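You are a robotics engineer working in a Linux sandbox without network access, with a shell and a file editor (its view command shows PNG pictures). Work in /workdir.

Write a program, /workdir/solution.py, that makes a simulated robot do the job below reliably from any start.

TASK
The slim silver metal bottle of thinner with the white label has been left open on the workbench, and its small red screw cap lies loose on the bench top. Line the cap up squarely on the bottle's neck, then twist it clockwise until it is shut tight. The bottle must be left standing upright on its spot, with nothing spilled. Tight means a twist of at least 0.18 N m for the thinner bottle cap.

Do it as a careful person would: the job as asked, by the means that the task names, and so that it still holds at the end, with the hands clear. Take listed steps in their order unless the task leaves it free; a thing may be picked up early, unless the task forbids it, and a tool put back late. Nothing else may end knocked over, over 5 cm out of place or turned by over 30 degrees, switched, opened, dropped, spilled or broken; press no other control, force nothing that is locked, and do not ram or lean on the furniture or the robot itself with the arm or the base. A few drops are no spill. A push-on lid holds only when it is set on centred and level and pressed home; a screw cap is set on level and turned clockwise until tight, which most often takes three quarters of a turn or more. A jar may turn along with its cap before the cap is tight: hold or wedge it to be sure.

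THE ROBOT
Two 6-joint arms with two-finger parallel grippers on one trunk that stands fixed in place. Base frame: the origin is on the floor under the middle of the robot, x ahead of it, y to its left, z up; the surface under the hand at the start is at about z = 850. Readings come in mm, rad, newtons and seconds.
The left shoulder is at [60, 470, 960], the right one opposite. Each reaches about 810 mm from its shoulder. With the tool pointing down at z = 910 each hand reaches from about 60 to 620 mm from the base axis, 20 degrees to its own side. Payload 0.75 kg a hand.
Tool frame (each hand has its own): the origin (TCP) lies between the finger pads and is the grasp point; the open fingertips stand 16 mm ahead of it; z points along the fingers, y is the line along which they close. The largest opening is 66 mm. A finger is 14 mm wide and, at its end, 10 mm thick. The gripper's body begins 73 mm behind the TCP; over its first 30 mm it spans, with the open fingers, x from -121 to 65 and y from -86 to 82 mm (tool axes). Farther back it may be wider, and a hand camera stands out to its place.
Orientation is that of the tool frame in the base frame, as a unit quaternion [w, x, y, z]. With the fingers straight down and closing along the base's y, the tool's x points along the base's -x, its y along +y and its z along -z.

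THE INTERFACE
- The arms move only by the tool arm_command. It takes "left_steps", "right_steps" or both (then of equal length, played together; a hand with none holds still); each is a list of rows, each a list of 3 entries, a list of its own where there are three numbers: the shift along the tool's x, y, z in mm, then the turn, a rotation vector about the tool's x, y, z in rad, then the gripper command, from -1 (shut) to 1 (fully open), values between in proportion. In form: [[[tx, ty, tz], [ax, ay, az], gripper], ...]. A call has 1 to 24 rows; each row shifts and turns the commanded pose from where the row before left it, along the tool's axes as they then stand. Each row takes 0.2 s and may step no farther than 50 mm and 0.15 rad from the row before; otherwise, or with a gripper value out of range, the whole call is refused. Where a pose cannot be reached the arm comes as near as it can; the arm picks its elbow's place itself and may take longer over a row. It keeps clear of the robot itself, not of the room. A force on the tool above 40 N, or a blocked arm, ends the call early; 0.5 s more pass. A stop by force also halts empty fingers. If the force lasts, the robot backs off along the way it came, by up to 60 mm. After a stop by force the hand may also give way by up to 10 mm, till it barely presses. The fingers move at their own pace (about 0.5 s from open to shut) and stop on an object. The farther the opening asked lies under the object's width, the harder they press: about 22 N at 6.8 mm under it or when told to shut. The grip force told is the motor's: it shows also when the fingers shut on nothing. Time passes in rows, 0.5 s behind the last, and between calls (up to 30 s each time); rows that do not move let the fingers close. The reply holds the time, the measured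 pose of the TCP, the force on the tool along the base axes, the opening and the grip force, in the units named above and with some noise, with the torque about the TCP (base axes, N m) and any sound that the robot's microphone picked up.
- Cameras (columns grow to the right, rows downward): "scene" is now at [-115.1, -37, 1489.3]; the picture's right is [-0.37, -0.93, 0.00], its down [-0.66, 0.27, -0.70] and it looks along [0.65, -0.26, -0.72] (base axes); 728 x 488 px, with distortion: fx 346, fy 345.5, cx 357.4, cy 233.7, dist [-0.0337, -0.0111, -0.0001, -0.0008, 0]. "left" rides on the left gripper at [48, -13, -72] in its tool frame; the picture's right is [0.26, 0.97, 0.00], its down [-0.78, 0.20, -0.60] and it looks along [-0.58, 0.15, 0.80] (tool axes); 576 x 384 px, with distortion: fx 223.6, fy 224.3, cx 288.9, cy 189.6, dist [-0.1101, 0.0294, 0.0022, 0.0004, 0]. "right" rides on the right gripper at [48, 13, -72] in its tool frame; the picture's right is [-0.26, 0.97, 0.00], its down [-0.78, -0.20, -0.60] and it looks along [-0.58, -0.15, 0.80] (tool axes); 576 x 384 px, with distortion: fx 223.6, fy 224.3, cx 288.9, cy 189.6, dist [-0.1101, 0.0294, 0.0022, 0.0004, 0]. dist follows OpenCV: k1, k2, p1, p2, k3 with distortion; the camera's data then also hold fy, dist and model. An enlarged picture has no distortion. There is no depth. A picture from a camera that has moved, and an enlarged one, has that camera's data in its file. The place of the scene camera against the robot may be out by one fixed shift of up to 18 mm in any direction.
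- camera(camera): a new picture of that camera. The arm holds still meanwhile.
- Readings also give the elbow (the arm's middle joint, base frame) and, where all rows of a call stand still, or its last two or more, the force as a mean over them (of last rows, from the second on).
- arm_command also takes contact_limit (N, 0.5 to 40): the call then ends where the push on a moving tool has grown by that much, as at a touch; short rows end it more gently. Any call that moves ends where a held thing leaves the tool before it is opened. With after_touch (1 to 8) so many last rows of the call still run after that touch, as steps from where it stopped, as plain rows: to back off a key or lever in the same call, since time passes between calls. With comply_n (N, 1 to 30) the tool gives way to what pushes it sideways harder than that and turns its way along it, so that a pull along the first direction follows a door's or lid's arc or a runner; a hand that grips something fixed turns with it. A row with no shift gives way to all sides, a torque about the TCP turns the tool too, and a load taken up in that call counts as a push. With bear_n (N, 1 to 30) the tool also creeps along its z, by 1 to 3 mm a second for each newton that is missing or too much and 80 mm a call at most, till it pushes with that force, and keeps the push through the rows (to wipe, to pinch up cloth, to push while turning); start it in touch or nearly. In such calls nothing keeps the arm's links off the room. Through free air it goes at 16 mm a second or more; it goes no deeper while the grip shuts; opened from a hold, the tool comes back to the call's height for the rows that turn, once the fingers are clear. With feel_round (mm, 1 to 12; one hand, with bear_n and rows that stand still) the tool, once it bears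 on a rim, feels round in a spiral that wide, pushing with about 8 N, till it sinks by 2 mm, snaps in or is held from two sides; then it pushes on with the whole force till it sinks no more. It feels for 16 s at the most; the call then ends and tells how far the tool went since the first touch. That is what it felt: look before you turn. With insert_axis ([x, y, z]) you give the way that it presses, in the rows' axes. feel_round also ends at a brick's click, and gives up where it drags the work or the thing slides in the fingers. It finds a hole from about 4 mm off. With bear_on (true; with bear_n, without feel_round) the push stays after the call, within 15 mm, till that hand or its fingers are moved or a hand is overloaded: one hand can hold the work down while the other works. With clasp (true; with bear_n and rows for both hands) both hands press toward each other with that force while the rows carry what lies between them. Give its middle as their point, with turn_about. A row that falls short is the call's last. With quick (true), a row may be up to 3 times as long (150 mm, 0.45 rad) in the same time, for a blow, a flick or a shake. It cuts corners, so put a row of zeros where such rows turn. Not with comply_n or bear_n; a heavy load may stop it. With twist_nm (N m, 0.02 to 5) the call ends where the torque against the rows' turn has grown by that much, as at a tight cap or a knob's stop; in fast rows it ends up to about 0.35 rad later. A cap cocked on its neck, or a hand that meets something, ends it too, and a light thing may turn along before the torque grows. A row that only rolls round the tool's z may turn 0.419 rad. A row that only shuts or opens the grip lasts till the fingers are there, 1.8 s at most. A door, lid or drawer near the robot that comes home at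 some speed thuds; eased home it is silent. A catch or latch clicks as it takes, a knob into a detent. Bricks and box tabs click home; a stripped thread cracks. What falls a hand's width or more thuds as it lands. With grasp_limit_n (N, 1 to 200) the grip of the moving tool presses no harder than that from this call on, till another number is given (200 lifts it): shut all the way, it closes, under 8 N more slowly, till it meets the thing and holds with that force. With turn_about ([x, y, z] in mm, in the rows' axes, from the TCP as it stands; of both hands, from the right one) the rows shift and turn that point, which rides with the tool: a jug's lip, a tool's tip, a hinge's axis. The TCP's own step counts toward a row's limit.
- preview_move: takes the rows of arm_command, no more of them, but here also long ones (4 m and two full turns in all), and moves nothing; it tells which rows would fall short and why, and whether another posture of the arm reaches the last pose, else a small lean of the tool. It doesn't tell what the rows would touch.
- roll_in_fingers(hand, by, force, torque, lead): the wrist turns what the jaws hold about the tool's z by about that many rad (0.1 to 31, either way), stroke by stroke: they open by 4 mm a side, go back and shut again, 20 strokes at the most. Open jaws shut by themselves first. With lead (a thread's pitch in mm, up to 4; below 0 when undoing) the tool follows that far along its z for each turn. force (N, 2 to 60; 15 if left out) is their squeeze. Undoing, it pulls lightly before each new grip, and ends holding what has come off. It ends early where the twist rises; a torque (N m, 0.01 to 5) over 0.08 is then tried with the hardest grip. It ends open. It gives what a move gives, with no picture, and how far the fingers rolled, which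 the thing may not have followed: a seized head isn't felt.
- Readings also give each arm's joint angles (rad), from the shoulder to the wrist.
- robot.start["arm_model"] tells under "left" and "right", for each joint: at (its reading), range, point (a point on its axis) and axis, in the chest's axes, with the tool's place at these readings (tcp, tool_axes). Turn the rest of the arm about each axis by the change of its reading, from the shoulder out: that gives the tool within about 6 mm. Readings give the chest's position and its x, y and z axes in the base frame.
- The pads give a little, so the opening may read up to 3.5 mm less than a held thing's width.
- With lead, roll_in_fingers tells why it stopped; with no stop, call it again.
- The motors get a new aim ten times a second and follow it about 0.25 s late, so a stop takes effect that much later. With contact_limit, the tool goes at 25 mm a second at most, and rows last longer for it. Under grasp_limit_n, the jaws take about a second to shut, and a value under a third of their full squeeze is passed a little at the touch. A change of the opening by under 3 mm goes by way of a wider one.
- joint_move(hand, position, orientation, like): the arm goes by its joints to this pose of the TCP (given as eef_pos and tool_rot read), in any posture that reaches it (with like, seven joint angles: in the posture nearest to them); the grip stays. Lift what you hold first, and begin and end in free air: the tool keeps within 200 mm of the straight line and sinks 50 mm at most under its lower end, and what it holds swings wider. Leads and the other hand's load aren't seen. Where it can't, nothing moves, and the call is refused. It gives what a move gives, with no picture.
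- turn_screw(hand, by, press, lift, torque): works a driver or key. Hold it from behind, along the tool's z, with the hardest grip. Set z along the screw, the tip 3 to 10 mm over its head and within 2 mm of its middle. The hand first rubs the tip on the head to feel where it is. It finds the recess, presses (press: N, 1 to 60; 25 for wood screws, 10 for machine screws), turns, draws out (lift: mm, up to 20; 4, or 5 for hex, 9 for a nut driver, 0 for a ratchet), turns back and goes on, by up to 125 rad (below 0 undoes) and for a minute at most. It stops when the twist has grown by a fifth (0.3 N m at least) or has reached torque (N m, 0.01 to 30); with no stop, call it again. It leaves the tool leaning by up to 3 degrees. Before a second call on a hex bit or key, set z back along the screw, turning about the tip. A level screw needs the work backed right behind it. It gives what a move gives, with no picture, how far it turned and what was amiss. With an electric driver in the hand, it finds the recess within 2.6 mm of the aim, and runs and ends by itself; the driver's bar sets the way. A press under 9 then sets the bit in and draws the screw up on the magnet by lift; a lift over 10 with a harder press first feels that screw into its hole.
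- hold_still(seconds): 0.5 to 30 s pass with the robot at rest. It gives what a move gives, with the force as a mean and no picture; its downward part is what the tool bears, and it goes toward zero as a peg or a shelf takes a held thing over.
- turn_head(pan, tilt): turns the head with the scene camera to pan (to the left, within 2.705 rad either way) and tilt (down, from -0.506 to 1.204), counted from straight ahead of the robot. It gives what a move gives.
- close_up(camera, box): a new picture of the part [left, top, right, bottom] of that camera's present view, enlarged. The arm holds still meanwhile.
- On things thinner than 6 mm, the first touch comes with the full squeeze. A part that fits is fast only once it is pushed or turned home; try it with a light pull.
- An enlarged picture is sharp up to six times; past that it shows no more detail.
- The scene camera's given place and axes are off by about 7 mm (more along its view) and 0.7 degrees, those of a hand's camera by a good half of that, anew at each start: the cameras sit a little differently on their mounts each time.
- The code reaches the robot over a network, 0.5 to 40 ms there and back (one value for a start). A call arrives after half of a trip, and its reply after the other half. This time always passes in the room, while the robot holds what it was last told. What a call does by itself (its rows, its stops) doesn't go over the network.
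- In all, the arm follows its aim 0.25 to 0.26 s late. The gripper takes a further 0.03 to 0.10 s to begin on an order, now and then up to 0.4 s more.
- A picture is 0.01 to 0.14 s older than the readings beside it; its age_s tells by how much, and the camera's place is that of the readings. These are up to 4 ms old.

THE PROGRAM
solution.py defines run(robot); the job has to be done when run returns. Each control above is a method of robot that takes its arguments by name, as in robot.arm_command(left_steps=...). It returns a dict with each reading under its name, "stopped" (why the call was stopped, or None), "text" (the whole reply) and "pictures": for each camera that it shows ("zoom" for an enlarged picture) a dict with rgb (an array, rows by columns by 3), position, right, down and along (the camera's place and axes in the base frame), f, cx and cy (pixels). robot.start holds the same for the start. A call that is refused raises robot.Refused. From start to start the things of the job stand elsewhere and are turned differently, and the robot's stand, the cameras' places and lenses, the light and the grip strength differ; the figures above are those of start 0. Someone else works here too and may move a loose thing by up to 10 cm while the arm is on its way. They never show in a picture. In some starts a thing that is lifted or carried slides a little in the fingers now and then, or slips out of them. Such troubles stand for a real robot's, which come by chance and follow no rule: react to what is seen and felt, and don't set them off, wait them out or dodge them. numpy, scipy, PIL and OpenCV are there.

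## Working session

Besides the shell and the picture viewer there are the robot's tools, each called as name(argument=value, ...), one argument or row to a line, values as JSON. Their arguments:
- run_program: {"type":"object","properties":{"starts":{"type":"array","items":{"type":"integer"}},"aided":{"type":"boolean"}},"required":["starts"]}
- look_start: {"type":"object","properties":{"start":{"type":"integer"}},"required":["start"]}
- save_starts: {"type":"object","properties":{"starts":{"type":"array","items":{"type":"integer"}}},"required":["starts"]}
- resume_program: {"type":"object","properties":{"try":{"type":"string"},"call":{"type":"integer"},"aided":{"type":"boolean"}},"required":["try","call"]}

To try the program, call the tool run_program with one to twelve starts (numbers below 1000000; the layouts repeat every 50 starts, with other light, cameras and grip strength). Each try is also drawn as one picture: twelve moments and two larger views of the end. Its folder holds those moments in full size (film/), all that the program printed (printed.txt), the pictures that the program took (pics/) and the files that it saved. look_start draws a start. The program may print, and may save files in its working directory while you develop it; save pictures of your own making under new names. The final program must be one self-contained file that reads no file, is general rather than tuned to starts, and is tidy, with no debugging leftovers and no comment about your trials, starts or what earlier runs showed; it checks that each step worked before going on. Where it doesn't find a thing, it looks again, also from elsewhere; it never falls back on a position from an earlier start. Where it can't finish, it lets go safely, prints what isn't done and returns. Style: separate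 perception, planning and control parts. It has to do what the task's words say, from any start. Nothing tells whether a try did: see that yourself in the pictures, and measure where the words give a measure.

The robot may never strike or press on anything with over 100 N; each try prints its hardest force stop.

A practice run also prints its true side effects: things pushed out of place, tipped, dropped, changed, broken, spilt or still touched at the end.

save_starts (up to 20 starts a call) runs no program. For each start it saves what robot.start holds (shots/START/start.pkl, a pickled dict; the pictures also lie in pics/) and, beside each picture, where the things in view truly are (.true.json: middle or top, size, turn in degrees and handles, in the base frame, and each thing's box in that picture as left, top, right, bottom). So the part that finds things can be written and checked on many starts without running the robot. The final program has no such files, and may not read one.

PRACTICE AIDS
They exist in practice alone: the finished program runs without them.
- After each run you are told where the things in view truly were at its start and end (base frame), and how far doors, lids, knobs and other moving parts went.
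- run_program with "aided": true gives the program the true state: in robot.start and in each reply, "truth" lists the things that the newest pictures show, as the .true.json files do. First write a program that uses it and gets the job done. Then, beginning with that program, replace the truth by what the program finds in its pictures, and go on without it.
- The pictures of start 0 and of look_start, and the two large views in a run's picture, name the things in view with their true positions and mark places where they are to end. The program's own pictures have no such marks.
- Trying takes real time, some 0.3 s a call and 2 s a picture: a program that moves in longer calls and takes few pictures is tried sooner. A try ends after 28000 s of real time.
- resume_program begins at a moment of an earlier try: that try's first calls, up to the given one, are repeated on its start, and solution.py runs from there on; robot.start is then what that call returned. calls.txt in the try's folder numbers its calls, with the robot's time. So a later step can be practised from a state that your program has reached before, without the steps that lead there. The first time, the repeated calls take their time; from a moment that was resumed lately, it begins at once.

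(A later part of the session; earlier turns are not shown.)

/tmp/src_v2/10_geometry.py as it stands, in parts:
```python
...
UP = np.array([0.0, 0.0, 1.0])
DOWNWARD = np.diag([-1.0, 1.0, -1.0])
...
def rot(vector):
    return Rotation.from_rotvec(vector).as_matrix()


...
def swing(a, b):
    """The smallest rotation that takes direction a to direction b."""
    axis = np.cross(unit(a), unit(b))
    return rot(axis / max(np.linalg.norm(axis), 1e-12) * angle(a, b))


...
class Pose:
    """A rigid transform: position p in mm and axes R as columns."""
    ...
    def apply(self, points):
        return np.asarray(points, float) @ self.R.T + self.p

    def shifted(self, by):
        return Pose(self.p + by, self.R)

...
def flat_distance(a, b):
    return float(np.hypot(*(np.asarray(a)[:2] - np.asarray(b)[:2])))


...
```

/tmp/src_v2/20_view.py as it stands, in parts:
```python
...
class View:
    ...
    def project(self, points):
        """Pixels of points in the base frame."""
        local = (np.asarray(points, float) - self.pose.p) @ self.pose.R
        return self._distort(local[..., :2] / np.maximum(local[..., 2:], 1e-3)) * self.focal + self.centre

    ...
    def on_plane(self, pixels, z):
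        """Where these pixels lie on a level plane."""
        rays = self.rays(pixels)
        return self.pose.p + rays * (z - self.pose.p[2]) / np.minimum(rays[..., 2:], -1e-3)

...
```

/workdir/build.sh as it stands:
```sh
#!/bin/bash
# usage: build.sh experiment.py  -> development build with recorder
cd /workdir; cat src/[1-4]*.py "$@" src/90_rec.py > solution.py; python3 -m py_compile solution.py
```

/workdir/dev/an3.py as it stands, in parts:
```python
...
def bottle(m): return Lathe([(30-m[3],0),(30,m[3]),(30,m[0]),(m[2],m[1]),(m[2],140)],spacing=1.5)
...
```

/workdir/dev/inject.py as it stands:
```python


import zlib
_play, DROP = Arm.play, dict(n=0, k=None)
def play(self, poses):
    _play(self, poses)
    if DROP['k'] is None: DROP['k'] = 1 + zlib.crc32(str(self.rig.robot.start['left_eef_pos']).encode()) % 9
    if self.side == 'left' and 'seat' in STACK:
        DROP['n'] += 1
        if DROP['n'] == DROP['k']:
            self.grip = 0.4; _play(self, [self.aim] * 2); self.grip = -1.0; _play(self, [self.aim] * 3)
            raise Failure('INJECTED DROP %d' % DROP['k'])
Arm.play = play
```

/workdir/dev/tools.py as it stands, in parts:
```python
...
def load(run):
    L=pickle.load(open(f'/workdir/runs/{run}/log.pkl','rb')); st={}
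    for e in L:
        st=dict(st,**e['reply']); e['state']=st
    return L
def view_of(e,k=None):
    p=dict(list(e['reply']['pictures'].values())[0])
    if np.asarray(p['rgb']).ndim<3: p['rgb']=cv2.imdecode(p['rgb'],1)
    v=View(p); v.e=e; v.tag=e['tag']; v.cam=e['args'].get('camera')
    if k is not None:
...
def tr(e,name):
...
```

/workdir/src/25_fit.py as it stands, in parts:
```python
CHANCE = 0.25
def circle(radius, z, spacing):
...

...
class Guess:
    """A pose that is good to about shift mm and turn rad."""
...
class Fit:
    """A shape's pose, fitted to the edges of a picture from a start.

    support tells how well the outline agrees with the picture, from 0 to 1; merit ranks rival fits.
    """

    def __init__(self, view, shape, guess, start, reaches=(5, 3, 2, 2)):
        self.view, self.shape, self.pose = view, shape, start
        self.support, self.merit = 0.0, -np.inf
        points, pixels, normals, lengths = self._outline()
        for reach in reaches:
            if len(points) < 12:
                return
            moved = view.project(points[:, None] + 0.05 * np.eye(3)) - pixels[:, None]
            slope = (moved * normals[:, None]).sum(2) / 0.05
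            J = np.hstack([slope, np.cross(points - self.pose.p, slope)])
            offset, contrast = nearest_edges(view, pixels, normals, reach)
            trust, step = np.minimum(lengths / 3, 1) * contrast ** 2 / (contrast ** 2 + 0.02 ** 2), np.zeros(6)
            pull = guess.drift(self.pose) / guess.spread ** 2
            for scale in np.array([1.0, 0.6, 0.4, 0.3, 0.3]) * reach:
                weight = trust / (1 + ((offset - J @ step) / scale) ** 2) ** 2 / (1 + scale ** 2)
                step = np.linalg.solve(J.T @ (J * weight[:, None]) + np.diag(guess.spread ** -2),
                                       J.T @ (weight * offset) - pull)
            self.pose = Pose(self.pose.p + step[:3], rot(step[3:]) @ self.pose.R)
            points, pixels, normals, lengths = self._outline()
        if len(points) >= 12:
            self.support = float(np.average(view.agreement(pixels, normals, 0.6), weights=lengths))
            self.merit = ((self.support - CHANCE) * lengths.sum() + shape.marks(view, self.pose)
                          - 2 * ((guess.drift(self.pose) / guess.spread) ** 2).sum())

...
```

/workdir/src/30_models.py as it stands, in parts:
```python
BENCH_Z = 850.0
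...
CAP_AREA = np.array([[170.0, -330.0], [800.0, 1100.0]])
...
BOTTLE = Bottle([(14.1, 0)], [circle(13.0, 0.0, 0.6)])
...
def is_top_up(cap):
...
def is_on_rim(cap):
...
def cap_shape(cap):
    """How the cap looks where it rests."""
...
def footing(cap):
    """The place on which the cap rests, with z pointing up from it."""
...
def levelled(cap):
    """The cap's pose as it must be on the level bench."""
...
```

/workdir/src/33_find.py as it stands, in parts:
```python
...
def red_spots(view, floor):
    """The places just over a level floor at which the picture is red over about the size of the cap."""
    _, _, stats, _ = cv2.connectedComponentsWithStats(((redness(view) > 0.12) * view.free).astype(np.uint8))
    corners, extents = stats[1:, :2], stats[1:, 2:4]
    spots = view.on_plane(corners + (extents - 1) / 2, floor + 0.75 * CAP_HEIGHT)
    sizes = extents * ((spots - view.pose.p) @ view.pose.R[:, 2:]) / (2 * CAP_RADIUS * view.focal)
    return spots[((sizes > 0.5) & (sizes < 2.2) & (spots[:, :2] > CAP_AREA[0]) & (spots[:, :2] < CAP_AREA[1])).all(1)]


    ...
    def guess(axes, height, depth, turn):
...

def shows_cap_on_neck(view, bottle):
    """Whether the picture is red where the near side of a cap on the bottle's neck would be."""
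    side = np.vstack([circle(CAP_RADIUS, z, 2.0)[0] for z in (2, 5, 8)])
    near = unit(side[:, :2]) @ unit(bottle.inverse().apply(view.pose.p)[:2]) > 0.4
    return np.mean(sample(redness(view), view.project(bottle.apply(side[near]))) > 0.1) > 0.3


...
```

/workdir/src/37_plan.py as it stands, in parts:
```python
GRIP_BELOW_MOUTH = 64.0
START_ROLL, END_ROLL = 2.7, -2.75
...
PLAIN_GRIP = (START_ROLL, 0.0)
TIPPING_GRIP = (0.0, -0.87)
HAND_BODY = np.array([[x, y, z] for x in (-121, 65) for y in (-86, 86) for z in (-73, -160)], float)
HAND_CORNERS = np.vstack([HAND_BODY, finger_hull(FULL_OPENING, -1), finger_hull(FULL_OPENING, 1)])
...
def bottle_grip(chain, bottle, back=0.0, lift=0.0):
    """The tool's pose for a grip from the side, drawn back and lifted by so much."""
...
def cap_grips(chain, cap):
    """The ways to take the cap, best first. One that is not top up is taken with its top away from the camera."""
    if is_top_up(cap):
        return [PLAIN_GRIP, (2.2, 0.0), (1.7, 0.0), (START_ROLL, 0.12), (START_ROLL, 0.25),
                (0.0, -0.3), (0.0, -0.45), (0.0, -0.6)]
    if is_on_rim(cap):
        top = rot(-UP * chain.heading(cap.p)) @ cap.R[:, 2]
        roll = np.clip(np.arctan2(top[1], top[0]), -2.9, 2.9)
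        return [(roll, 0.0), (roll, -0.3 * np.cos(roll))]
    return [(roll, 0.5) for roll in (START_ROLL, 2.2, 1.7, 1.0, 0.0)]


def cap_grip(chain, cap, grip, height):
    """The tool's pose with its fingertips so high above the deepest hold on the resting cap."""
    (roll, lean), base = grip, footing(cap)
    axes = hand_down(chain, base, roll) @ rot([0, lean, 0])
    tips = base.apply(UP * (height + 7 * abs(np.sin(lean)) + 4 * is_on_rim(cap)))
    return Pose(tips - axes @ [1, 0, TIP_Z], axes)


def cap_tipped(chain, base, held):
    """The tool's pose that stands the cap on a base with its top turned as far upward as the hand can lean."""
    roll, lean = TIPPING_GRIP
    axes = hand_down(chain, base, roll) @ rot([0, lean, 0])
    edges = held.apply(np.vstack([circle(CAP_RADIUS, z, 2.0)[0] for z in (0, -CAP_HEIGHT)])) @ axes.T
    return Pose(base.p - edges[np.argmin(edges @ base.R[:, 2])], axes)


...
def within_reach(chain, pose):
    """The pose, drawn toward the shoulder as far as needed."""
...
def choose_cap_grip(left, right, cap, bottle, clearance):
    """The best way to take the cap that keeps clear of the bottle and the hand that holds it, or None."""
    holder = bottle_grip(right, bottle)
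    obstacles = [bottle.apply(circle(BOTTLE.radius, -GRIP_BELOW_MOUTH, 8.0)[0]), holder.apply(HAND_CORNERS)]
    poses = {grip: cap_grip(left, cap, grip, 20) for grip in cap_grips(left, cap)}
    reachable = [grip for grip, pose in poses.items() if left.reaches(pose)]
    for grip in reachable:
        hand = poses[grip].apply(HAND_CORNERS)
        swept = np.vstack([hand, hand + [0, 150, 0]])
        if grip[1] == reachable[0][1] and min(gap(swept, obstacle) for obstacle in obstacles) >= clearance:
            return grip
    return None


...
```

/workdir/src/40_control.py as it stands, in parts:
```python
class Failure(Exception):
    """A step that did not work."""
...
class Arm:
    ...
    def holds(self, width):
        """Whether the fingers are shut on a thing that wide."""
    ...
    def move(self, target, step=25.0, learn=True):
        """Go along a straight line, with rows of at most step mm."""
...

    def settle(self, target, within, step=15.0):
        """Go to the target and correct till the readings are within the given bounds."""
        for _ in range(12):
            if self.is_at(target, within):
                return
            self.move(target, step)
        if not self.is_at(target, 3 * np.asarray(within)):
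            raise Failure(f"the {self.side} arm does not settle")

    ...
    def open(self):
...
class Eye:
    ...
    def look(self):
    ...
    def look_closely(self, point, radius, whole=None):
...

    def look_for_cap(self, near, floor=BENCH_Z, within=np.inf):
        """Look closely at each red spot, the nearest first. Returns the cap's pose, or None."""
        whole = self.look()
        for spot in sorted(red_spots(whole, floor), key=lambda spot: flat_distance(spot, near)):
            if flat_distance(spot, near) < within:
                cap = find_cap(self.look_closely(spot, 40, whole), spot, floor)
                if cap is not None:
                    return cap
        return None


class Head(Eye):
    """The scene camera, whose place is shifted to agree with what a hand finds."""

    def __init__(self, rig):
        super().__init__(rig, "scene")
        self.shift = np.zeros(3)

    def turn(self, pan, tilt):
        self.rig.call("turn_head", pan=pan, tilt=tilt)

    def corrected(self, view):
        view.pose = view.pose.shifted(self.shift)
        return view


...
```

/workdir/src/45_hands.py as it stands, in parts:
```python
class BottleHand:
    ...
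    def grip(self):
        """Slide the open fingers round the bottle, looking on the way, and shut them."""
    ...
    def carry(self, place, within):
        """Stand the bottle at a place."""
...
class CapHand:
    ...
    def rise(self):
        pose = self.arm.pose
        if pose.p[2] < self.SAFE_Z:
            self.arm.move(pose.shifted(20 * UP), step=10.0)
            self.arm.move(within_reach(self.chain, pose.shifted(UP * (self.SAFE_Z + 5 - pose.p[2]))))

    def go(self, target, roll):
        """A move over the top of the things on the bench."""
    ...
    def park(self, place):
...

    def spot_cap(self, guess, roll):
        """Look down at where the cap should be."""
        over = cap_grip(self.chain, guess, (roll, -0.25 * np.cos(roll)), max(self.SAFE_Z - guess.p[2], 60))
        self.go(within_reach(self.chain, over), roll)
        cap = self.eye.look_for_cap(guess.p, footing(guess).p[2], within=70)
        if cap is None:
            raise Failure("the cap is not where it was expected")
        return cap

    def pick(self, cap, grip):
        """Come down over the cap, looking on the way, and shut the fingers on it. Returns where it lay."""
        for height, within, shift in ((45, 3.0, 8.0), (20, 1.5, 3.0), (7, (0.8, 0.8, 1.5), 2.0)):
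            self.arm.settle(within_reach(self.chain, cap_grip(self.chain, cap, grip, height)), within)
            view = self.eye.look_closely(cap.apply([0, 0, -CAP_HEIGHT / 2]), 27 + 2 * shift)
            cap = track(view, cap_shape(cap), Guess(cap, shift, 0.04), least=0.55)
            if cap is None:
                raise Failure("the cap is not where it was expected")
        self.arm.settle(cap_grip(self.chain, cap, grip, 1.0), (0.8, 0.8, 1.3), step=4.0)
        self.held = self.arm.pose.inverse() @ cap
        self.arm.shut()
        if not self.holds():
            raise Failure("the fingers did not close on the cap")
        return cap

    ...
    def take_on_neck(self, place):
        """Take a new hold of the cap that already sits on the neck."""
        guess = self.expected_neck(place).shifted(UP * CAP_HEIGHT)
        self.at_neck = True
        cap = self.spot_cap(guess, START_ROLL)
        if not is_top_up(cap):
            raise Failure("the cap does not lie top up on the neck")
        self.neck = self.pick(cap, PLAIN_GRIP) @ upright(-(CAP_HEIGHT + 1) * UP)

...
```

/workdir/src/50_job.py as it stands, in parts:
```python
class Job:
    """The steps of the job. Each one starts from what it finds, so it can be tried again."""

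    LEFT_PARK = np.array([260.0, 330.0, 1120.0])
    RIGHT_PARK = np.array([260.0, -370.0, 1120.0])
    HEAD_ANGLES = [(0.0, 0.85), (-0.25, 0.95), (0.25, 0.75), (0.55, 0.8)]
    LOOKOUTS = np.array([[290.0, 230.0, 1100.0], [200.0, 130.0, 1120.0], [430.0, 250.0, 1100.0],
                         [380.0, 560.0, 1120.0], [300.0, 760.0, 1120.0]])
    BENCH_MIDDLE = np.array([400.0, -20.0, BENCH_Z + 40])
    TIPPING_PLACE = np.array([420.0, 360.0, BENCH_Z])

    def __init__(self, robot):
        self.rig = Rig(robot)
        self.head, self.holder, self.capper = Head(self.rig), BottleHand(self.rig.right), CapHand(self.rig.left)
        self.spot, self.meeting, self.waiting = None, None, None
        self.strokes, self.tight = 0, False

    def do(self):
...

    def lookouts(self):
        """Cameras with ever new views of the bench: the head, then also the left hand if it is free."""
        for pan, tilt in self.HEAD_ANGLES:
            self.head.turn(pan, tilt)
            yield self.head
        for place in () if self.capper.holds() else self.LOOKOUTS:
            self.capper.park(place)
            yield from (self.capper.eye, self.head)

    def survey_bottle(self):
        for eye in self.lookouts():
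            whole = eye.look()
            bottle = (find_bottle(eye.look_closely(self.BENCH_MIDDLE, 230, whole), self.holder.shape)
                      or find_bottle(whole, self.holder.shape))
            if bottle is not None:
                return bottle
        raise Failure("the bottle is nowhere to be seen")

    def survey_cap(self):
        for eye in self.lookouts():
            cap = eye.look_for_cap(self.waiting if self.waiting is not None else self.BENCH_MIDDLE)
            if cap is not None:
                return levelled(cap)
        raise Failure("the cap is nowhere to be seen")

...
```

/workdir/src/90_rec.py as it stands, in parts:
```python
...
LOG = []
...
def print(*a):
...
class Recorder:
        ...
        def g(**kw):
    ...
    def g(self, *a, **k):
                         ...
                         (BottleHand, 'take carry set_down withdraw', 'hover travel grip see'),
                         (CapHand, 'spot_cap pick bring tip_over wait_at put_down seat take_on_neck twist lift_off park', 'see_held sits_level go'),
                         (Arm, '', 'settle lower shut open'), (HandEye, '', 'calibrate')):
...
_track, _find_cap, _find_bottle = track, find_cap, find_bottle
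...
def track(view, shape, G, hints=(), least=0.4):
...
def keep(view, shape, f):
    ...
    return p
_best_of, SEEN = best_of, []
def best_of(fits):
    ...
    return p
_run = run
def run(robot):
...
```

View /workdir/view/a.jpg

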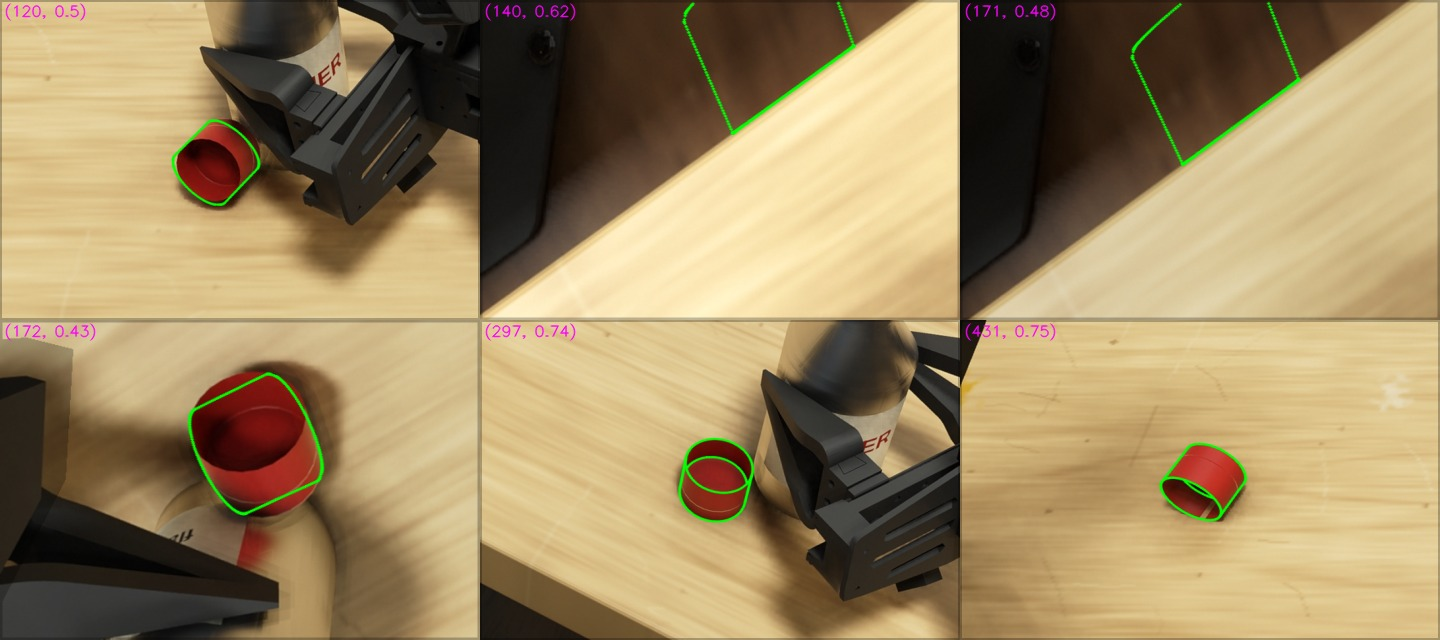

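```bash
cd /workdir; cat > dev/ed.py <<'E'
def sub(p,*pairs):
    s=open(p).read()
    for a,b in pairs:
        assert s.count(a)==1,(p,a,s.count(a))
        s=s.replace(a,b)
    open(p,'w').write(s)
def between(p,a,b):
    s=open(p).read(); i=s.index(a); return s[i:s.index(b,i)] if b else s[i:]
E
python3 - <<'E'
exec(open('dev/ed.py').read())
p='src/25_fit.py'
sub(p,('self.support, self.merit = 0.0, -np.inf','self.support, self.length, self.merit = 0.0, 0.0, -np.inf'),
('''            self.merit = ((self.support - CHANCE) * lengths.sum() + shape''','''            self.length = float(lengths.sum())
            self.merit = ((self.support - CHANCE) * self.length + shape'''),
('support tells how well the outline agrees with the picture, from 0 to 1; merit ranks rival fits.','support tells how well the outline, which is length pixels long, agrees with the picture; merit ranks rival fits.'))
p='src/33_find.py'
sub(p,(between(p,'    return spots[((sizes','def shows_cap_on_neck'),'''    whole = (corners > 5) & (corners + extents < view.size - 5)
    on_bench = (spots[:, :2] > CAP_AREA[0]) & (spots[:, :2] < CAP_AREA[1])
    return spots[((sizes > 0.5) & (sizes < 2.2) & whole & on_bench).all(1)]


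def cap_at(view, spot, floor, axes):
    """A guess for a cap with these axes that rests on a level floor and shows at a spot."""
    cap = Pose(spot, axes)
    cap = cap.shifted(UP * (floor - footing(cap).p[2]))
    middle = cap.apply(UP * cap_shape(cap).profile[0, 1] / 2)
    cap = cap.shifted(view.on_plane(view.project(spot), middle[2]) - middle)
    return Guess(cap, 6.0, (0.04, 0.04, 0.25 if is_on_rim(cap) else 0.04))


def find_cap(view, spot):
    """The pose of the cap if it is what a slanted close-up shows at a spot of the bench, else None."""
    on_rim = [rot(UP * heading) @ rot([0, np.pi / 2, 0]) for heading in np.arange(8) * np.pi / 4]
    guesses = [cap_at(view, spot, BENCH_Z, axes) for axes in (np.eye(3), DOWNWARD, *on_rim)]
    fits = [search(view, cap_shape(guess.pose), guess) for guess in guesses]
    fit = max(fits, key=lambda fit: (fit.support - 0.5) * fit.length)
    return levelled(fit.pose) if fit.support > 0.63 else None


'''))
p='src/37_plan.py'
sub(p,('TIPPING_GRIP = (0.0, -0.87)','TIPPING_GRIP = (2.4, -0.87)'),
('''        return [PLAIN_GRIP, (2.2, 0.0), (1.7, 0.0), (START_ROLL, 0.12), (START_ROLL, 0.25),
''','''        return [PLAIN_GRIP, (2.2, 0.0), (1.7, 0.0), (0.0, 0.0), (START_ROLL, 0.12), (START_ROLL, 0.25),
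'''),
('for roll in (START_ROLL, 2.2, 1.7, 1.0, 0.0)]','for roll in (1.6, 2.2, 1.0, 0.0, -1.6)]'),
('height + 7 * abs(np.sin(lean))','height + 11 * abs(np.sin(lean))'),
('''def cap_tipped(''','''def end_view(chain, cap, height):
    """A roll of the wrist and a pose of the tool from which the hand's camera sees one end of a cap on its rim."""
    roll = cap_grips(chain, cap)[0][0]
    poses = [(roll, cap_grip(chain, cap, (roll, 0.0), height)) for roll in (roll, roll - np.sign(roll) * np.pi)]
    poses = [(roll, pose.shifted(160 * pose.R[:, 0])) for roll, pose in poses if abs(roll) <= 2.9]
    return min(poses, key=lambda item: abs(flat_distance(item[1].p, chain.shoulder) - 400))


def cap_tipped('''),
('''    """The best way to take the cap that keeps clear of the bottle and the hand that holds it, or None."""
    holder = bottle_grip(right, bottle)
    obstacles = [bottle.apply(circle(BOTTLE.radius, -GRIP_BELOW_MOUTH, 8.0)[0]), holder.apply(HAND_CORNERS)]
''','''    """The best way to take the cap that keeps clear of the bottle, its holder and the arm's own foot, or None."""
    obstacles = [bottle.apply(circle(BOTTLE.radius, -GRIP_BELOW_MOUTH, 8.0)[0]),
                 bottle_grip(right, bottle).apply(HAND_CORNERS), left.shoulder + circle(70.0, 0.0, 20.0)[0]]
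'''))
p='src/40_control.py'
sub(p,(between(p,'    def look_for_cap','class Head'),'''    def red_close_ups(self, near, floor=BENCH_Z, within=np.inf):
        """The red spots over a level floor, the nearest first, each with a close-up."""
        whole = self.look()
        for spot in sorted(red_spots(whole, floor), key=lambda spot: flat_distance(spot, near)):
            if flat_distance(spot, near) < within:
                yield self.look_closely(spot, 40, whole), spot

    def look_for_cap(self, near, within=np.inf):
        """The pose of the cap on the bench, or None."""
        return next(filter(None, (find_cap(*seen) for seen in self.red_close_ups(near, within=within))), None)


'''),
('''    def settle(self, target, within, step=15.0):''','''    def settle(self, target, within, step=15.0, tries=12):'''),
('''        for _ in range(12):
            if self.is_at''','''        for _ in range(tries):
            if self.is_at'''))
p='src/45_hands.py'
sub(p,('''            self.arm.move(pose.shifted(20 * UP), step=10.0)
            self.arm.move(within_reach(self.chain, pose.shifted(UP * (self.SAFE_Z + 5 - pose.p[2]))))
''','''            self.arm.move(pose.shifted(20 * UP), step=10.0)
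            plumb = Pose([*pose.p[:2], self.SAFE_Z + 5], swing(pose.R[:, 2], -UP) @ pose.R)
            self.arm.move(within_reach(self.chain, plumb))
'''),
(between(p,'    def spot_cap','    def pick('),'''    def look_along(self, cap):
        """See which end of a cap on its rim is the open one."""
        roll, pose = end_view(self.chain, cap, self.SAFE_Z - BENCH_Z)
        self.go(within_reach(self.chain, pose), roll)
        return self.eye.look_for_cap(cap.p, within=70) or cap

    def spot_cap(self, expected, roll):
        """Look down at where the cap should be."""
        over = cap_grip(self.chain, expected, (roll, -0.25 * np.cos(roll)), max(self.SAFE_Z - expected.p[2], 60))
        self.go(within_reach(self.chain, over), roll)
        floor = footing(expected).p[2]
        for view, spot in self.eye.red_close_ups(expected.p, floor, within=70):
            cap = track(view, cap_shape(expected), cap_at(view, spot, floor, expected.R), least=0.55)
            if cap is not None:
                return cap
        raise Failure("the cap is not where it was expected")

'''),
('(0.8, 0.8, 1.3), step=4.0)','(0.8, 0.8, 1.3), step=4.0, tries=6)'),
('''        if not is_top_up(cap):
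            raise Failure("the cap does not lie top up on the neck")
''',''))
p='src/50_job.py'
sub(p,(between(p,'    def lookouts','    def survey_bottle'),'''    def head_views(self):
        for pan, tilt in self.HEAD_ANGLES:
            self.head.turn(pan, tilt)
            yield self.head

    def lookouts(self):
        """Cameras with ever new views of the bench: the head, again with the bottle moved, then the left hand."""
        yield from self.head_views()
        if self.holder.holds() and flat_distance(self.holder.bottle.p, self.spot) > 30:
            self.holder.carry(self.spot, 15.0)
            self.holder.grip()
            yield from self.head_views()
        for place in () if self.capper.holds() else self.LOOKOUTS:
            self.capper.park(place)
            yield from (self.head, self.capper.eye)

'''),('return levelled(cap)','return self.capper.look_along(cap) if is_on_rim(cap) else cap'),
('np.array([420.0, 360.0, BENCH_Z])','np.array([400.0, 430.0, BENCH_Z])'))
p='src/90_rec.py'
sub(p,(between(p,'_best_of, SEEN','_run = run'),'''_search, SEEN = search, []
def search(*a):
    SEEN.append(_search(*a)); return SEEN[-1]
def find_cap(view, spot):
    SEEN.clear(); p = _find_cap(view, spot); F = list(SEEN); key = lambda fit: (fit.support - 0.5) * fit.length; f = max(F, key=key)
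    rim = max(F[2:], key=key); other = max([g for g in F[2:] if g.pose.R[:, 2] @ rim.pose.R[:, 2] < 0], key=key)
    print('     [%d] find cap at %s: %s p %s axis %s | up, down, rim, other rim:' % (len(LOG) - 1, spot, p is not None, f.pose.p, f.pose.R[:, 2].round(2).tolist()), ' '.join('%.2f/%.0f' % (g.support, key(g)) for g in (F[0], F[1], rim, other)))
    keep(view, f.shape, f)
    return p
'''),("'spot_cap pick bring","'look_along spot_cap pick bring"))
E
cat > /tmp/a.py <<'E'
exec(open('dev/tools.py').read())
import os,time,re
for d in sorted(glob.glob('runs/024_*')):
    L=load(os.path.basename(d)); seen=set()
    for line in open(d+'/trace.txt'):
        m=re.search(r'\[(\d+)\] find cap at \[(.*?)\]',line)
        if not m: continue
        i=int(m[1]); spot=np.array(m[2].split(),float); e=L[i]; k=(e['args']['camera'],)+tuple((spot//40).astype(int))
        if k in seen: continue
        seen.add(k); v=view_of(e,0)
        on_rim=[rot(UP*h)@rot([0,np.pi/2,0]) for h in np.arange(8)*np.pi/4]
        G=[cap_at(v,spot,BENCH_Z,a) for a in (np.eye(3),DOWNWARD,*on_rim)]; F=[search(v,cap_shape(g.pose),g) for g in G]
        key=lambda f:(f.support-.5)*f.length; b=int(np.argmax([key(f) for f in F])); t=tr(e,'thinner bottle cap')
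        if F[b].support>0.5: print(d[9:],i,k[0],spot[:2].round(),['up','down'][b] if b<2 else 'rim',' '.join('%.2f/%.0f'%(f.support,key(f)) for f in (F[0],F[1],max(F[2:],key=key))),t and (t['centre'],t['tilt']))
E
python3 /tmp/a.py
```

```text
Traceback (most recent call last):
  File "/tmp/a.py", line 12, in <module>
    G=[cap_at(v,spot,BENCH_Z,a) for a in (np.eye(3),DOWNWARD,*on_rim)]; F=[search(v,cap_shape(g.pose),g) for g in G]
                                                                           ~~~~~~^^^^^^^^^^^^^^^^^^^^^^^
  File "/workdir/src/25_fit.py", line 196, in search
    template, random = Template(view, shape, guess.pose), np.random.default_rng(0)
                       ~~~~~~~~^^^^^^^^^^^^^^^^^^^^^^^^^
  File "/workdir/src/25_fit.py", line 172, in __init__
    points, steps = (part @ pose.R.T for part in shape.outline(pose.inverse().apply(view.pose.p)))
                                                 ~~~~~~~~~~~~~^^^^^^^^^^^^^^^^^^^^^^^^^^^^^^^^^^^
  File "/workdir/src/25_fit.py", line 71, in outline
    parts.append(line(*ends, self.spacing))
                 ~~~~^^^^^^^^^^^^^^^^^^^^^
TypeError: 'str' object is not callable
```

```bash
cd /workdir; sed -i 's/for line in open/for ln in open/; s/\]'"'"',line)/\]'"'"',ln)/' /tmp/a.py; time python3 /tmp/a.py
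```

```text
start23 38 scene [392.  31.] up 0.93/114 0.49/-7 0.50/-1 ([400.0, 20.0, 856.0], 0)
start23 58 left [415.  12.] up 0.74/121 0.59/98 0.20/-166 ([400.0, 20.0, 856.0], 0)
start24 38 scene [358.  57.] up 0.93/136 0.42/-53 0.31/-71 ([350.0, 70.0, 856.0], 0)
start24 42 left [339.  63.] up 0.75/119 0.51/6 0.27/-131 ([350.0, 70.0, 856.0], 0)
start24 125 scene [286. 235.] down 0.69/62 0.83/213 0.58/32 ([274.0, 249.0, 856.0], 180)
start24 130 left [262. 238.] down 0.77/135 0.74/245 0.35/-86 ([274.0, 249.0, 856.0], 180)
start24 246 scene [440. 330.] down 0.70/58 0.84/187 0.75/86 ([430.0, 344.0, 856.0], 180)
start24 251 left [424. 331.] down 0.80/154 0.69/196 0.29/-120 ([430.0, 344.0, 856.0], 180)
start24 286 scene [432. 321.] down 0.70/56 0.83/186 0.80/106 ([422.0, 335.0, 856.0], 180)
start24 326 scene [426. 313.] down 0.71/60 0.83/185 0.79/101 ([414.0, 327.0, 856.0], 180)
start24 332 left [407. 315.] down 0.72/112 0.70/207 0.30/-117 ([414.0, 327.0, 856.0], 180)
start25 35 scene [416.  -1.] up 0.93/121 0.46/-20 0.47/-10 ([400.0, 20.0, 856.0], 0)
start25 70 left [412.   9.] up 0.75/121 0.58/78 0.26/-132 ([400.0, 20.0, 856.0], 0)
start26 43 scene [359.  26.] up 0.91/135 0.42/-49 0.36/-52 ([350.0, 20.0, 856.0], 0)
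start26 47 left [353.  19.] up 0.75/121 0.52/26 0.30/-114 ([350.0, 20.0, 856.0], 0)
start26 120 scene [354. 141.] rim 0.38/-41 0.23/-178 0.50/1 ([340.0, 144.0, 867.0], 116)
start26 431 scene [423. 366.] rim 0.25/-78 0.20/-181 0.75/133 ([411.0, 358.0, 866.0], 90)
start27 37 scene [381. 132.] up 0.93/143 0.43/-42 0.35/-60 ([400.0, 120.0, 856.0], 0)
start27 41 left [404. 112.] up 0.70/103 0.56/64 0.19/-171 ([400.0, 120.0, 856.0], 0)
start28 40 scene [410. 108.] up 0.94/145 0.47/-18 0.48/-6 ([400.0, 120.0, 856.0], 0)
start28 44 left [401. 124.] up 0.70/99 0.52/22 0.27/-126 ([400.0, 120.0, 856.0], 0)
start28 115 scene [377. 266.] up 0.92/145 0.47/-19 0.47/-12 ([367.0, 277.0, 856.0], 0)
start28 119 left [366. 281.] up 0.72/108 0.52/16 0.27/-123 ([367.0, 277.0, 856.0], 0)
start29 40 scene [317. 116.] up 0.95/136 0.49/-8 0.36/-49 ([300.0, 120.0, 856.0], 0)
start29 44 left [311. 127.] up 0.76/124 0.54/37 0.28/-121 ([300.0, 120.0, 856.0], 0)
start29 115 scene [256. 490.] down 0.80/93 0.84/208 0.84/128 ([233.0, 491.0, 856.0], 180)
start29 120 left [228. 505.] down 0.82/160 0.71/208 0.29/-117 ([233.0, 491.0, 856.0], 180)
start30 41 scene [337. 135.] up 0.93/133 0.49/-8 0.46/-14 ([350.0, 120.0, 856.0], 0)
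start30 61 left [350. 123.] up 0.73/112 0.53/33 0.19/-167 ([350.0, 120.0, 856.0], 0)
real	4m44.819s
user	4m41.732s
sys	0m9.838s
```

```bash
cd /workdir; ./build.sh src/50_job.py dev/inject.py
```

```text
(no output)
```

run_program(
  starts=[24,26,29,31,32,33],
  aided=true,
)

```text
start 24: the program ran to its end; ended at 429 s after 390 calls; force stops 0; side effects: none; picture: runs/025_start24/film.png
truly, at the start (base frame, mm): thinner bottle middle [483.0, -101.0, 920.0], turned 143.0 degrees; thinner bottle cap middle [350.0, 70.0, 856.0], turned -90.0 degrees; foam tailplane middle [587.0, -811.0, 854.0], turned -99.0 degrees; blue servo middle [575.0, 215.0, 863.0], turned -55.0 degrees
truly, at the end (base frame, mm): thinner bottle middle [485.0, -100.0, 920.0], turned 145.0 degrees; thinner bottle cap middle [485.0, -100.0, 996.0], turned -88.0 degrees; plywood wing rib middle [565.0, -349.0, 851.0], turned -82.0 degrees; spruce block middle [705.0, -120.0, 859.0], turned -90.0 degrees; bench scale tare button middle [648.0, -379.0, 869.0], slid to -0.0 (shut 0.0, open 2.0); bench scale middle [740.0, -335.0, 859.0], turned -97.0 degrees; plywood wing rib middle [575.0, 388.0, 851.0], turned -102.0 degrees; blue servo's arm middle [581.0, 206.0, 878.0], turned to -0.0 degrees (shut -90.0, open 90.0); blue servo middle [575.0, 215.0, 863.0], turned -55.0 degrees; plywood panel middle [705.0, 80.0, 856.0], turned -90.0 degrees
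truly, parts that move: blue servo's arm turns from -90 (shut) to 90 (open) degrees: -0 at the start, -0 to -0 on the way, -0 at the end; bench scale tare button slides from 0 (shut) to 2 (open) mm: -0 at the start, -0 to -0 on the way, -0 at the end; top drawer slides from 0 (shut) to 380 (open) mm: 0 at the start, 0 to 0 on the way, 0 at the end; second drawer slides from 0 (shut) to 380 (open) mm: 0 at the start, 0 to 0 on the way, 0 at the end
Setting the bottle down: it has slid in the fingers.
Trying again: INJECTED DROP 6.
Setting the bottle down: it has slid in the fingers.
Setting the bottle down: it has slid in the fingers.
Setting the bottle down: it has slid in the fingers.
Done: the cap is tight and the bottle stands on its spot.
calls 391 sim 429 real 1189 cpu 111

start 26: the program ran to its end; ended at 293 s after 265 calls; force stops 0; side effects: none; picture: runs/025_start26/film.png
truly, at the start (base frame, mm): thinner bottle middle [404.0, -127.0, 920.0], turned -87.0 degrees; thinner bottle cap middle [350.0, 20.0, 856.0], turned -90.0 degrees; plywood wing rib middle [566.0, -399.0, 851.0], turned -82.0 degrees; blue servo middle [575.0, 165.0, 863.0], turned -55.0 degrees; bench scale tare button middle [648.0, -429.0, 869.0], slid to -0.0 (shut 0.0, open 2.0)
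truly, at the end (base frame, mm): thinner bottle middle [407.0, -128.0, 920.0], turned -86.0 degrees; thinner bottle cap middle [407.0, -128.0, 996.0], turned -46.0 degrees; plywood wing rib middle [566.0, -399.0, 851.0], turned -82.0 degrees; plywood wing rib middle [575.0, 338.0, 851.0], turned -102.0 degrees; spruce block middle [705.0, -170.0, 859.0], turned -90.0 degrees; bench scale tare button middle [648.0, -429.0, 869.0], slid to -0.0 (shut 0.0, open 2.0); blue servo's arm middle [581.0, 156.0, 878.0], turned to -0.0 degrees (shut -90.0, open 90.0); blue servo middle [575.0, 165.0, 863.0], turned -55.0 degrees
truly, parts that move: bench scale tare button slides from 0 (shut) to 2 (open) mm: -0 at the start, -0 to -0 on the way, -0 at the end; blue servo's arm turns from -90 (shut) to 90 (open) degrees: -0 at the start, -0 to -0 on the way, -0 at the end; top drawer slides from 0 (shut) to 380 (open) mm: 0 at the start, 0 to 0 on the way, 0 at the end; second drawer slides from 0 (shut) to 380 (open) mm: 0 at the start, 0 to 0 on the way, 0 at the end
Trying again: INJECTED DROP 6.
Done: the cap is tight and the bottle stands on its spot.
calls 266 sim 293 real 778 cpu 80

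start 29: the program ran to its end; ended at 447 s after 384 calls; force stops 0; side effects: none; picture: runs/025_start29/film.png
truly, at the start (base frame, mm): thinner bottle middle [352.0, -26.0, 920.0], turned 58.0 degrees; thinner bottle cap middle [300.0, 120.0, 856.0], turned -90.0 degrees; blue servo middle [525.0, 265.0, 863.0], turned -55.0 degrees; plywood wing rib middle [515.0, -299.0, 851.0], turned -82.0 degrees
truly, at the end (base frame, mm): thinner bottle middle [353.0, -25.0, 920.0], turned 56.0 degrees; thinner bottle cap middle [353.0, -25.0, 996.0], turned -179.0 degrees; plywood wing rib middle [515.0, -299.0, 851.0], turned -82.0 degrees; blue servo's arm middle [531.0, 256.0, 878.0], turned to -0.0 degrees (shut -90.0, open 90.0); blue servo middle [525.0, 265.0, 863.0], turned -55.0 degrees; plywood wing rib middle [526.0, 438.0, 851.0], turned -102.0 degrees; spruce block middle [655.0, -70.0, 859.0], turned -90.0 degrees; bench scale tare button middle [598.0, -329.0, 869.0], slid to -0.0 (shut 0.0, open 2.0)
truly, parts that move: bench scale tare button slides from 0 (shut) to 2 (open) mm: -0 at the start, -0 to -0 on the way, -0 at the end; blue servo's arm turns from -90 (shut) to 90 (open) degrees: -0 at the start, -0 to -0 on the way, -0 at the end; top drawer slides from 0 (shut) to 380 (open) mm: 0 at the start, 0 to 0 on the way, 0 at the end; second drawer slides from 0 (shut) to 380 (open) mm: 0 at the start, 0 to 0 on the way, 0 at the end
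Trying again: INJECTED DROP 6.
Trying again: the fingers did not close on the cap.
Trying again: the fingers did not close on the cap.
Done: the cap is tight and the bottle stands on its spot.
calls 385 sim 447 real 1232 cpu 126

start 31: the program ran to its end; ended at 565 s after 507 calls; force stops 0; side effects: none; picture: runs/025_start31/film.png
truly, at the start (base frame, mm): thinner bottle middle [407.0, -106.0, 920.0], turned -32.0 degrees; thinner bottle cap middle [350.0, 120.0, 856.0], turned -90.0 degrees; foam tailplane middle [587.0, -760.0, 854.0], turned -99.0 degrees; blue servo middle [575.0, 265.0, 863.0], turned -55.0 degrees
truly, at the end (base frame, mm): thinner bottle middle [407.0, -105.0, 920.0], turned -32.0 degrees; thinner bottle cap middle [362.0, 301.0, 856.0], turned -62.0 degrees; plywood wing rib middle [566.0, -299.0, 851.0], turned -82.0 degrees; blue servo middle [575.0, 265.0, 863.0], turned -55.0 degrees; spruce block middle [705.0, -70.0, 859.0], turned -90.0 degrees; plywood wing rib middle [575.0, 438.0, 851.0], turned -102.0 degrees
truly, parts that move: blue servo's arm turns from -90 (shut) to 90 (open) degrees: -0 at the start, -0 to -0 on the way, -0 at the end; bench scale tare button slides from 0 (shut) to 2 (open) mm: -0 at the start, -0 to -0 on the way, -0 at the end; top drawer slides from 0 (shut) to 380 (open) mm: 0 at the start, 0 to 0 on the way, 0 at the end
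Setting the bottle down: it has slid in the fingers.
Trying again: INJECTED DROP 1.
Trying again: the neck is not where it was expected.
Trying again: the neck is not where it was expected.
Setting the bottle down: it has slid in the fingers.
Trying again: the neck is not where it was expected.
Setting the bottle down: it has slid in the fingers.
Setting the bottle down: it has slid in the fingers.
Setting the bottle down: it has slid in the fingers.
Setting the bottle down: it has slid in the fingers.
Not done: the cap is not tight (the neck is not where it was expected).
calls 508 sim 565 real 1452 cpu 157

start 32: the program ran to its end; ended at 1444 s after 733 calls; force stops 0; side effects: none; picture: runs/025_start32/film.png
truly, at the start (base frame, mm): thinner bottle middle [356.0, -120.0, 920.0], turned -126.0 degrees; thinner bottle cap middle [300.0, 20.0, 856.0], turned -90.0 degrees; plywood wing rib middle [515.0, -399.0, 851.0], turned -82.0 degrees; bench scale tare button middle [598.0, -429.0, 869.0], slid to -0.0 (shut 0.0, open 2.0); blue servo's arm middle [531.0, 156.0, 878.0], turned to -0.0 degrees (shut -90.0, open 90.0); blue servo middle [525.0, 165.0, 863.0], turned -55.0 degrees; spruce block middle [655.0, -170.0, 859.0], turned -90.0 degrees; bench scale middle [690.0, -385.0, 859.0], turned -97.0 degrees; plywood panel middle [655.0, 30.0, 856.0], turned -90.0 degrees; plywood wing rib middle [525.0, 338.0, 851.0], turned -102.0 degrees
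truly, at the end (base frame, mm): thinner bottle middle [358.0, -120.0, 920.0], turned -128.0 degrees; red flight pack middle [660.0, 400.0, 869.0], turned -81.0 degrees; green flight pack middle [675.0, 312.0, 869.0], turned -94.0 degrees; voltage checker middle [715.0, 309.0, 893.0], turned -94.0 degrees; plywood wing rib middle [525.0, 338.0, 851.0], turned -102.0 degrees; white flight pack middle [650.0, 224.0, 869.0], turned -104.0 degrees; glued foam panel middle [630.0, 535.0, 857.0], turned -76.0 degrees; blue servo's arm middle [531.0, 156.0, 878.0], turned to -0.0 degrees (shut -90.0, open 90.0); blue servo middle [525.0, 165.0, 863.0], turned -55.0 degrees; charging lead middle [848.0, 412.0, 895.0]; charging plug middle [850.0, 480.0, 925.0], turned -90.0 degrees; thinner bottle cap middle [776.0, 165.0, 867.0], turned -179.0 degrees; white mixing cup middle [790.0, 130.0, 880.0], turned -90.0 degrees; charger mode dial middle [844.0, 585.0, 916.0], turned to 40.0 degrees (shut -40.0, open 40.0); battery charger middle [879.0, 540.0, 883.0], turned -90.0 degrees; plywood wing rib middle [515.0, -399.0, 851.0], turned -82.0 degrees
truly, parts that move: bench scale tare button slides from 0 (shut) to 2 (open) mm: -0 at the start, -0 to -0 on the way, -0 at the end; blue servo's arm turns from -90 (shut) to 90 (open) degrees: -0 at the start, -0 to -0 on the way, -0 at the end; top drawer slides from 0 (shut) to 380 (open) mm: 0 at the start, 0 to 0 on the way, 0 at the end; charger mode dial turns from -40 (shut) to 40 (open) degrees: 40 at the start, 40 to 40 on the way, 40 at the end; charger start button slides from 0 (shut) to 2 (open) mm: -0 at the start, -0 to -0 on the way, -0 at the end
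Trying again: INJECTED DROP 9.
Trying again: the cap is not where it was expected.
Trying again: the left arm does not settle.
Trying again: the left arm does not settle.
Trying again: the left arm does not settle.
Trying again: arm_command was refused: row 1 steps farther than a row can; nothing moved.
Trying again: the left arm does not settle.
Trying again: arm_command was refused: row 1 steps farther than a row can; nothing moved.
Trying again: arm_command was refused: row 1 steps farther than a row can; nothing moved.
While letting go: arm_command was refused: row 1 steps farther than a row can; nothing moved.
Trying again: arm_command was refused: row 1 steps farther than a row can; nothing moved.
While letting go: arm_command was refused: row 1 steps farther than a row can; nothing moved.
While letting go: arm_command was refused: row 1 steps farther than a row can; nothing moved.
Not done: the cap is not tight (arm_command was refused: row 1 steps farther than a row can; nothing moved).
calls 726 sim 1444 real 3715 cpu 920

start 33: the program ran to its end; ended at 249 s after 226 calls; force stops 0; side effects: none; picture: runs/025_start33/film.png
truly, at the start (base frame, mm): thinner bottle middle [405.0, -147.0, 920.0], turned 76.0 degrees; thinner bottle cap middle [400.0, 70.0, 856.0], turned -90.0 degrees; plywood wing rib middle [616.0, -349.0, 851.0], turned -82.0 degrees
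truly, at the end (base frame, mm): thinner bottle middle [408.0, -145.0, 920.0], turned 75.0 degrees; thinner bottle cap middle [408.0, -145.0, 996.0], turned -9.0 degrees; plywood wing rib middle [616.0, -349.0, 851.0], turned -82.0 degrees; bench scale tare button middle [698.0, -379.0, 869.0], slid to -0.0 (shut 0.0, open 2.0)
truly, parts that move: bench scale tare button slides from 0 (shut) to 2 (open) mm: -0 at the start, -0 to -0 on the way, -0 at the end; blue servo's arm turns from -90 (shut) to 90 (open) degrees: -0 at the start, -0 to -0 on the way, -0 at the end; top drawer slides from 0 (shut) to 380 (open) mm: 0 at the start, 0 to 0 on the way, 0 at the end
Trying again: INJECTED DROP 2.
Done: the cap is tight and the bottle stands on its spot.
calls 227 sim 249 real 651 cpu 65
```

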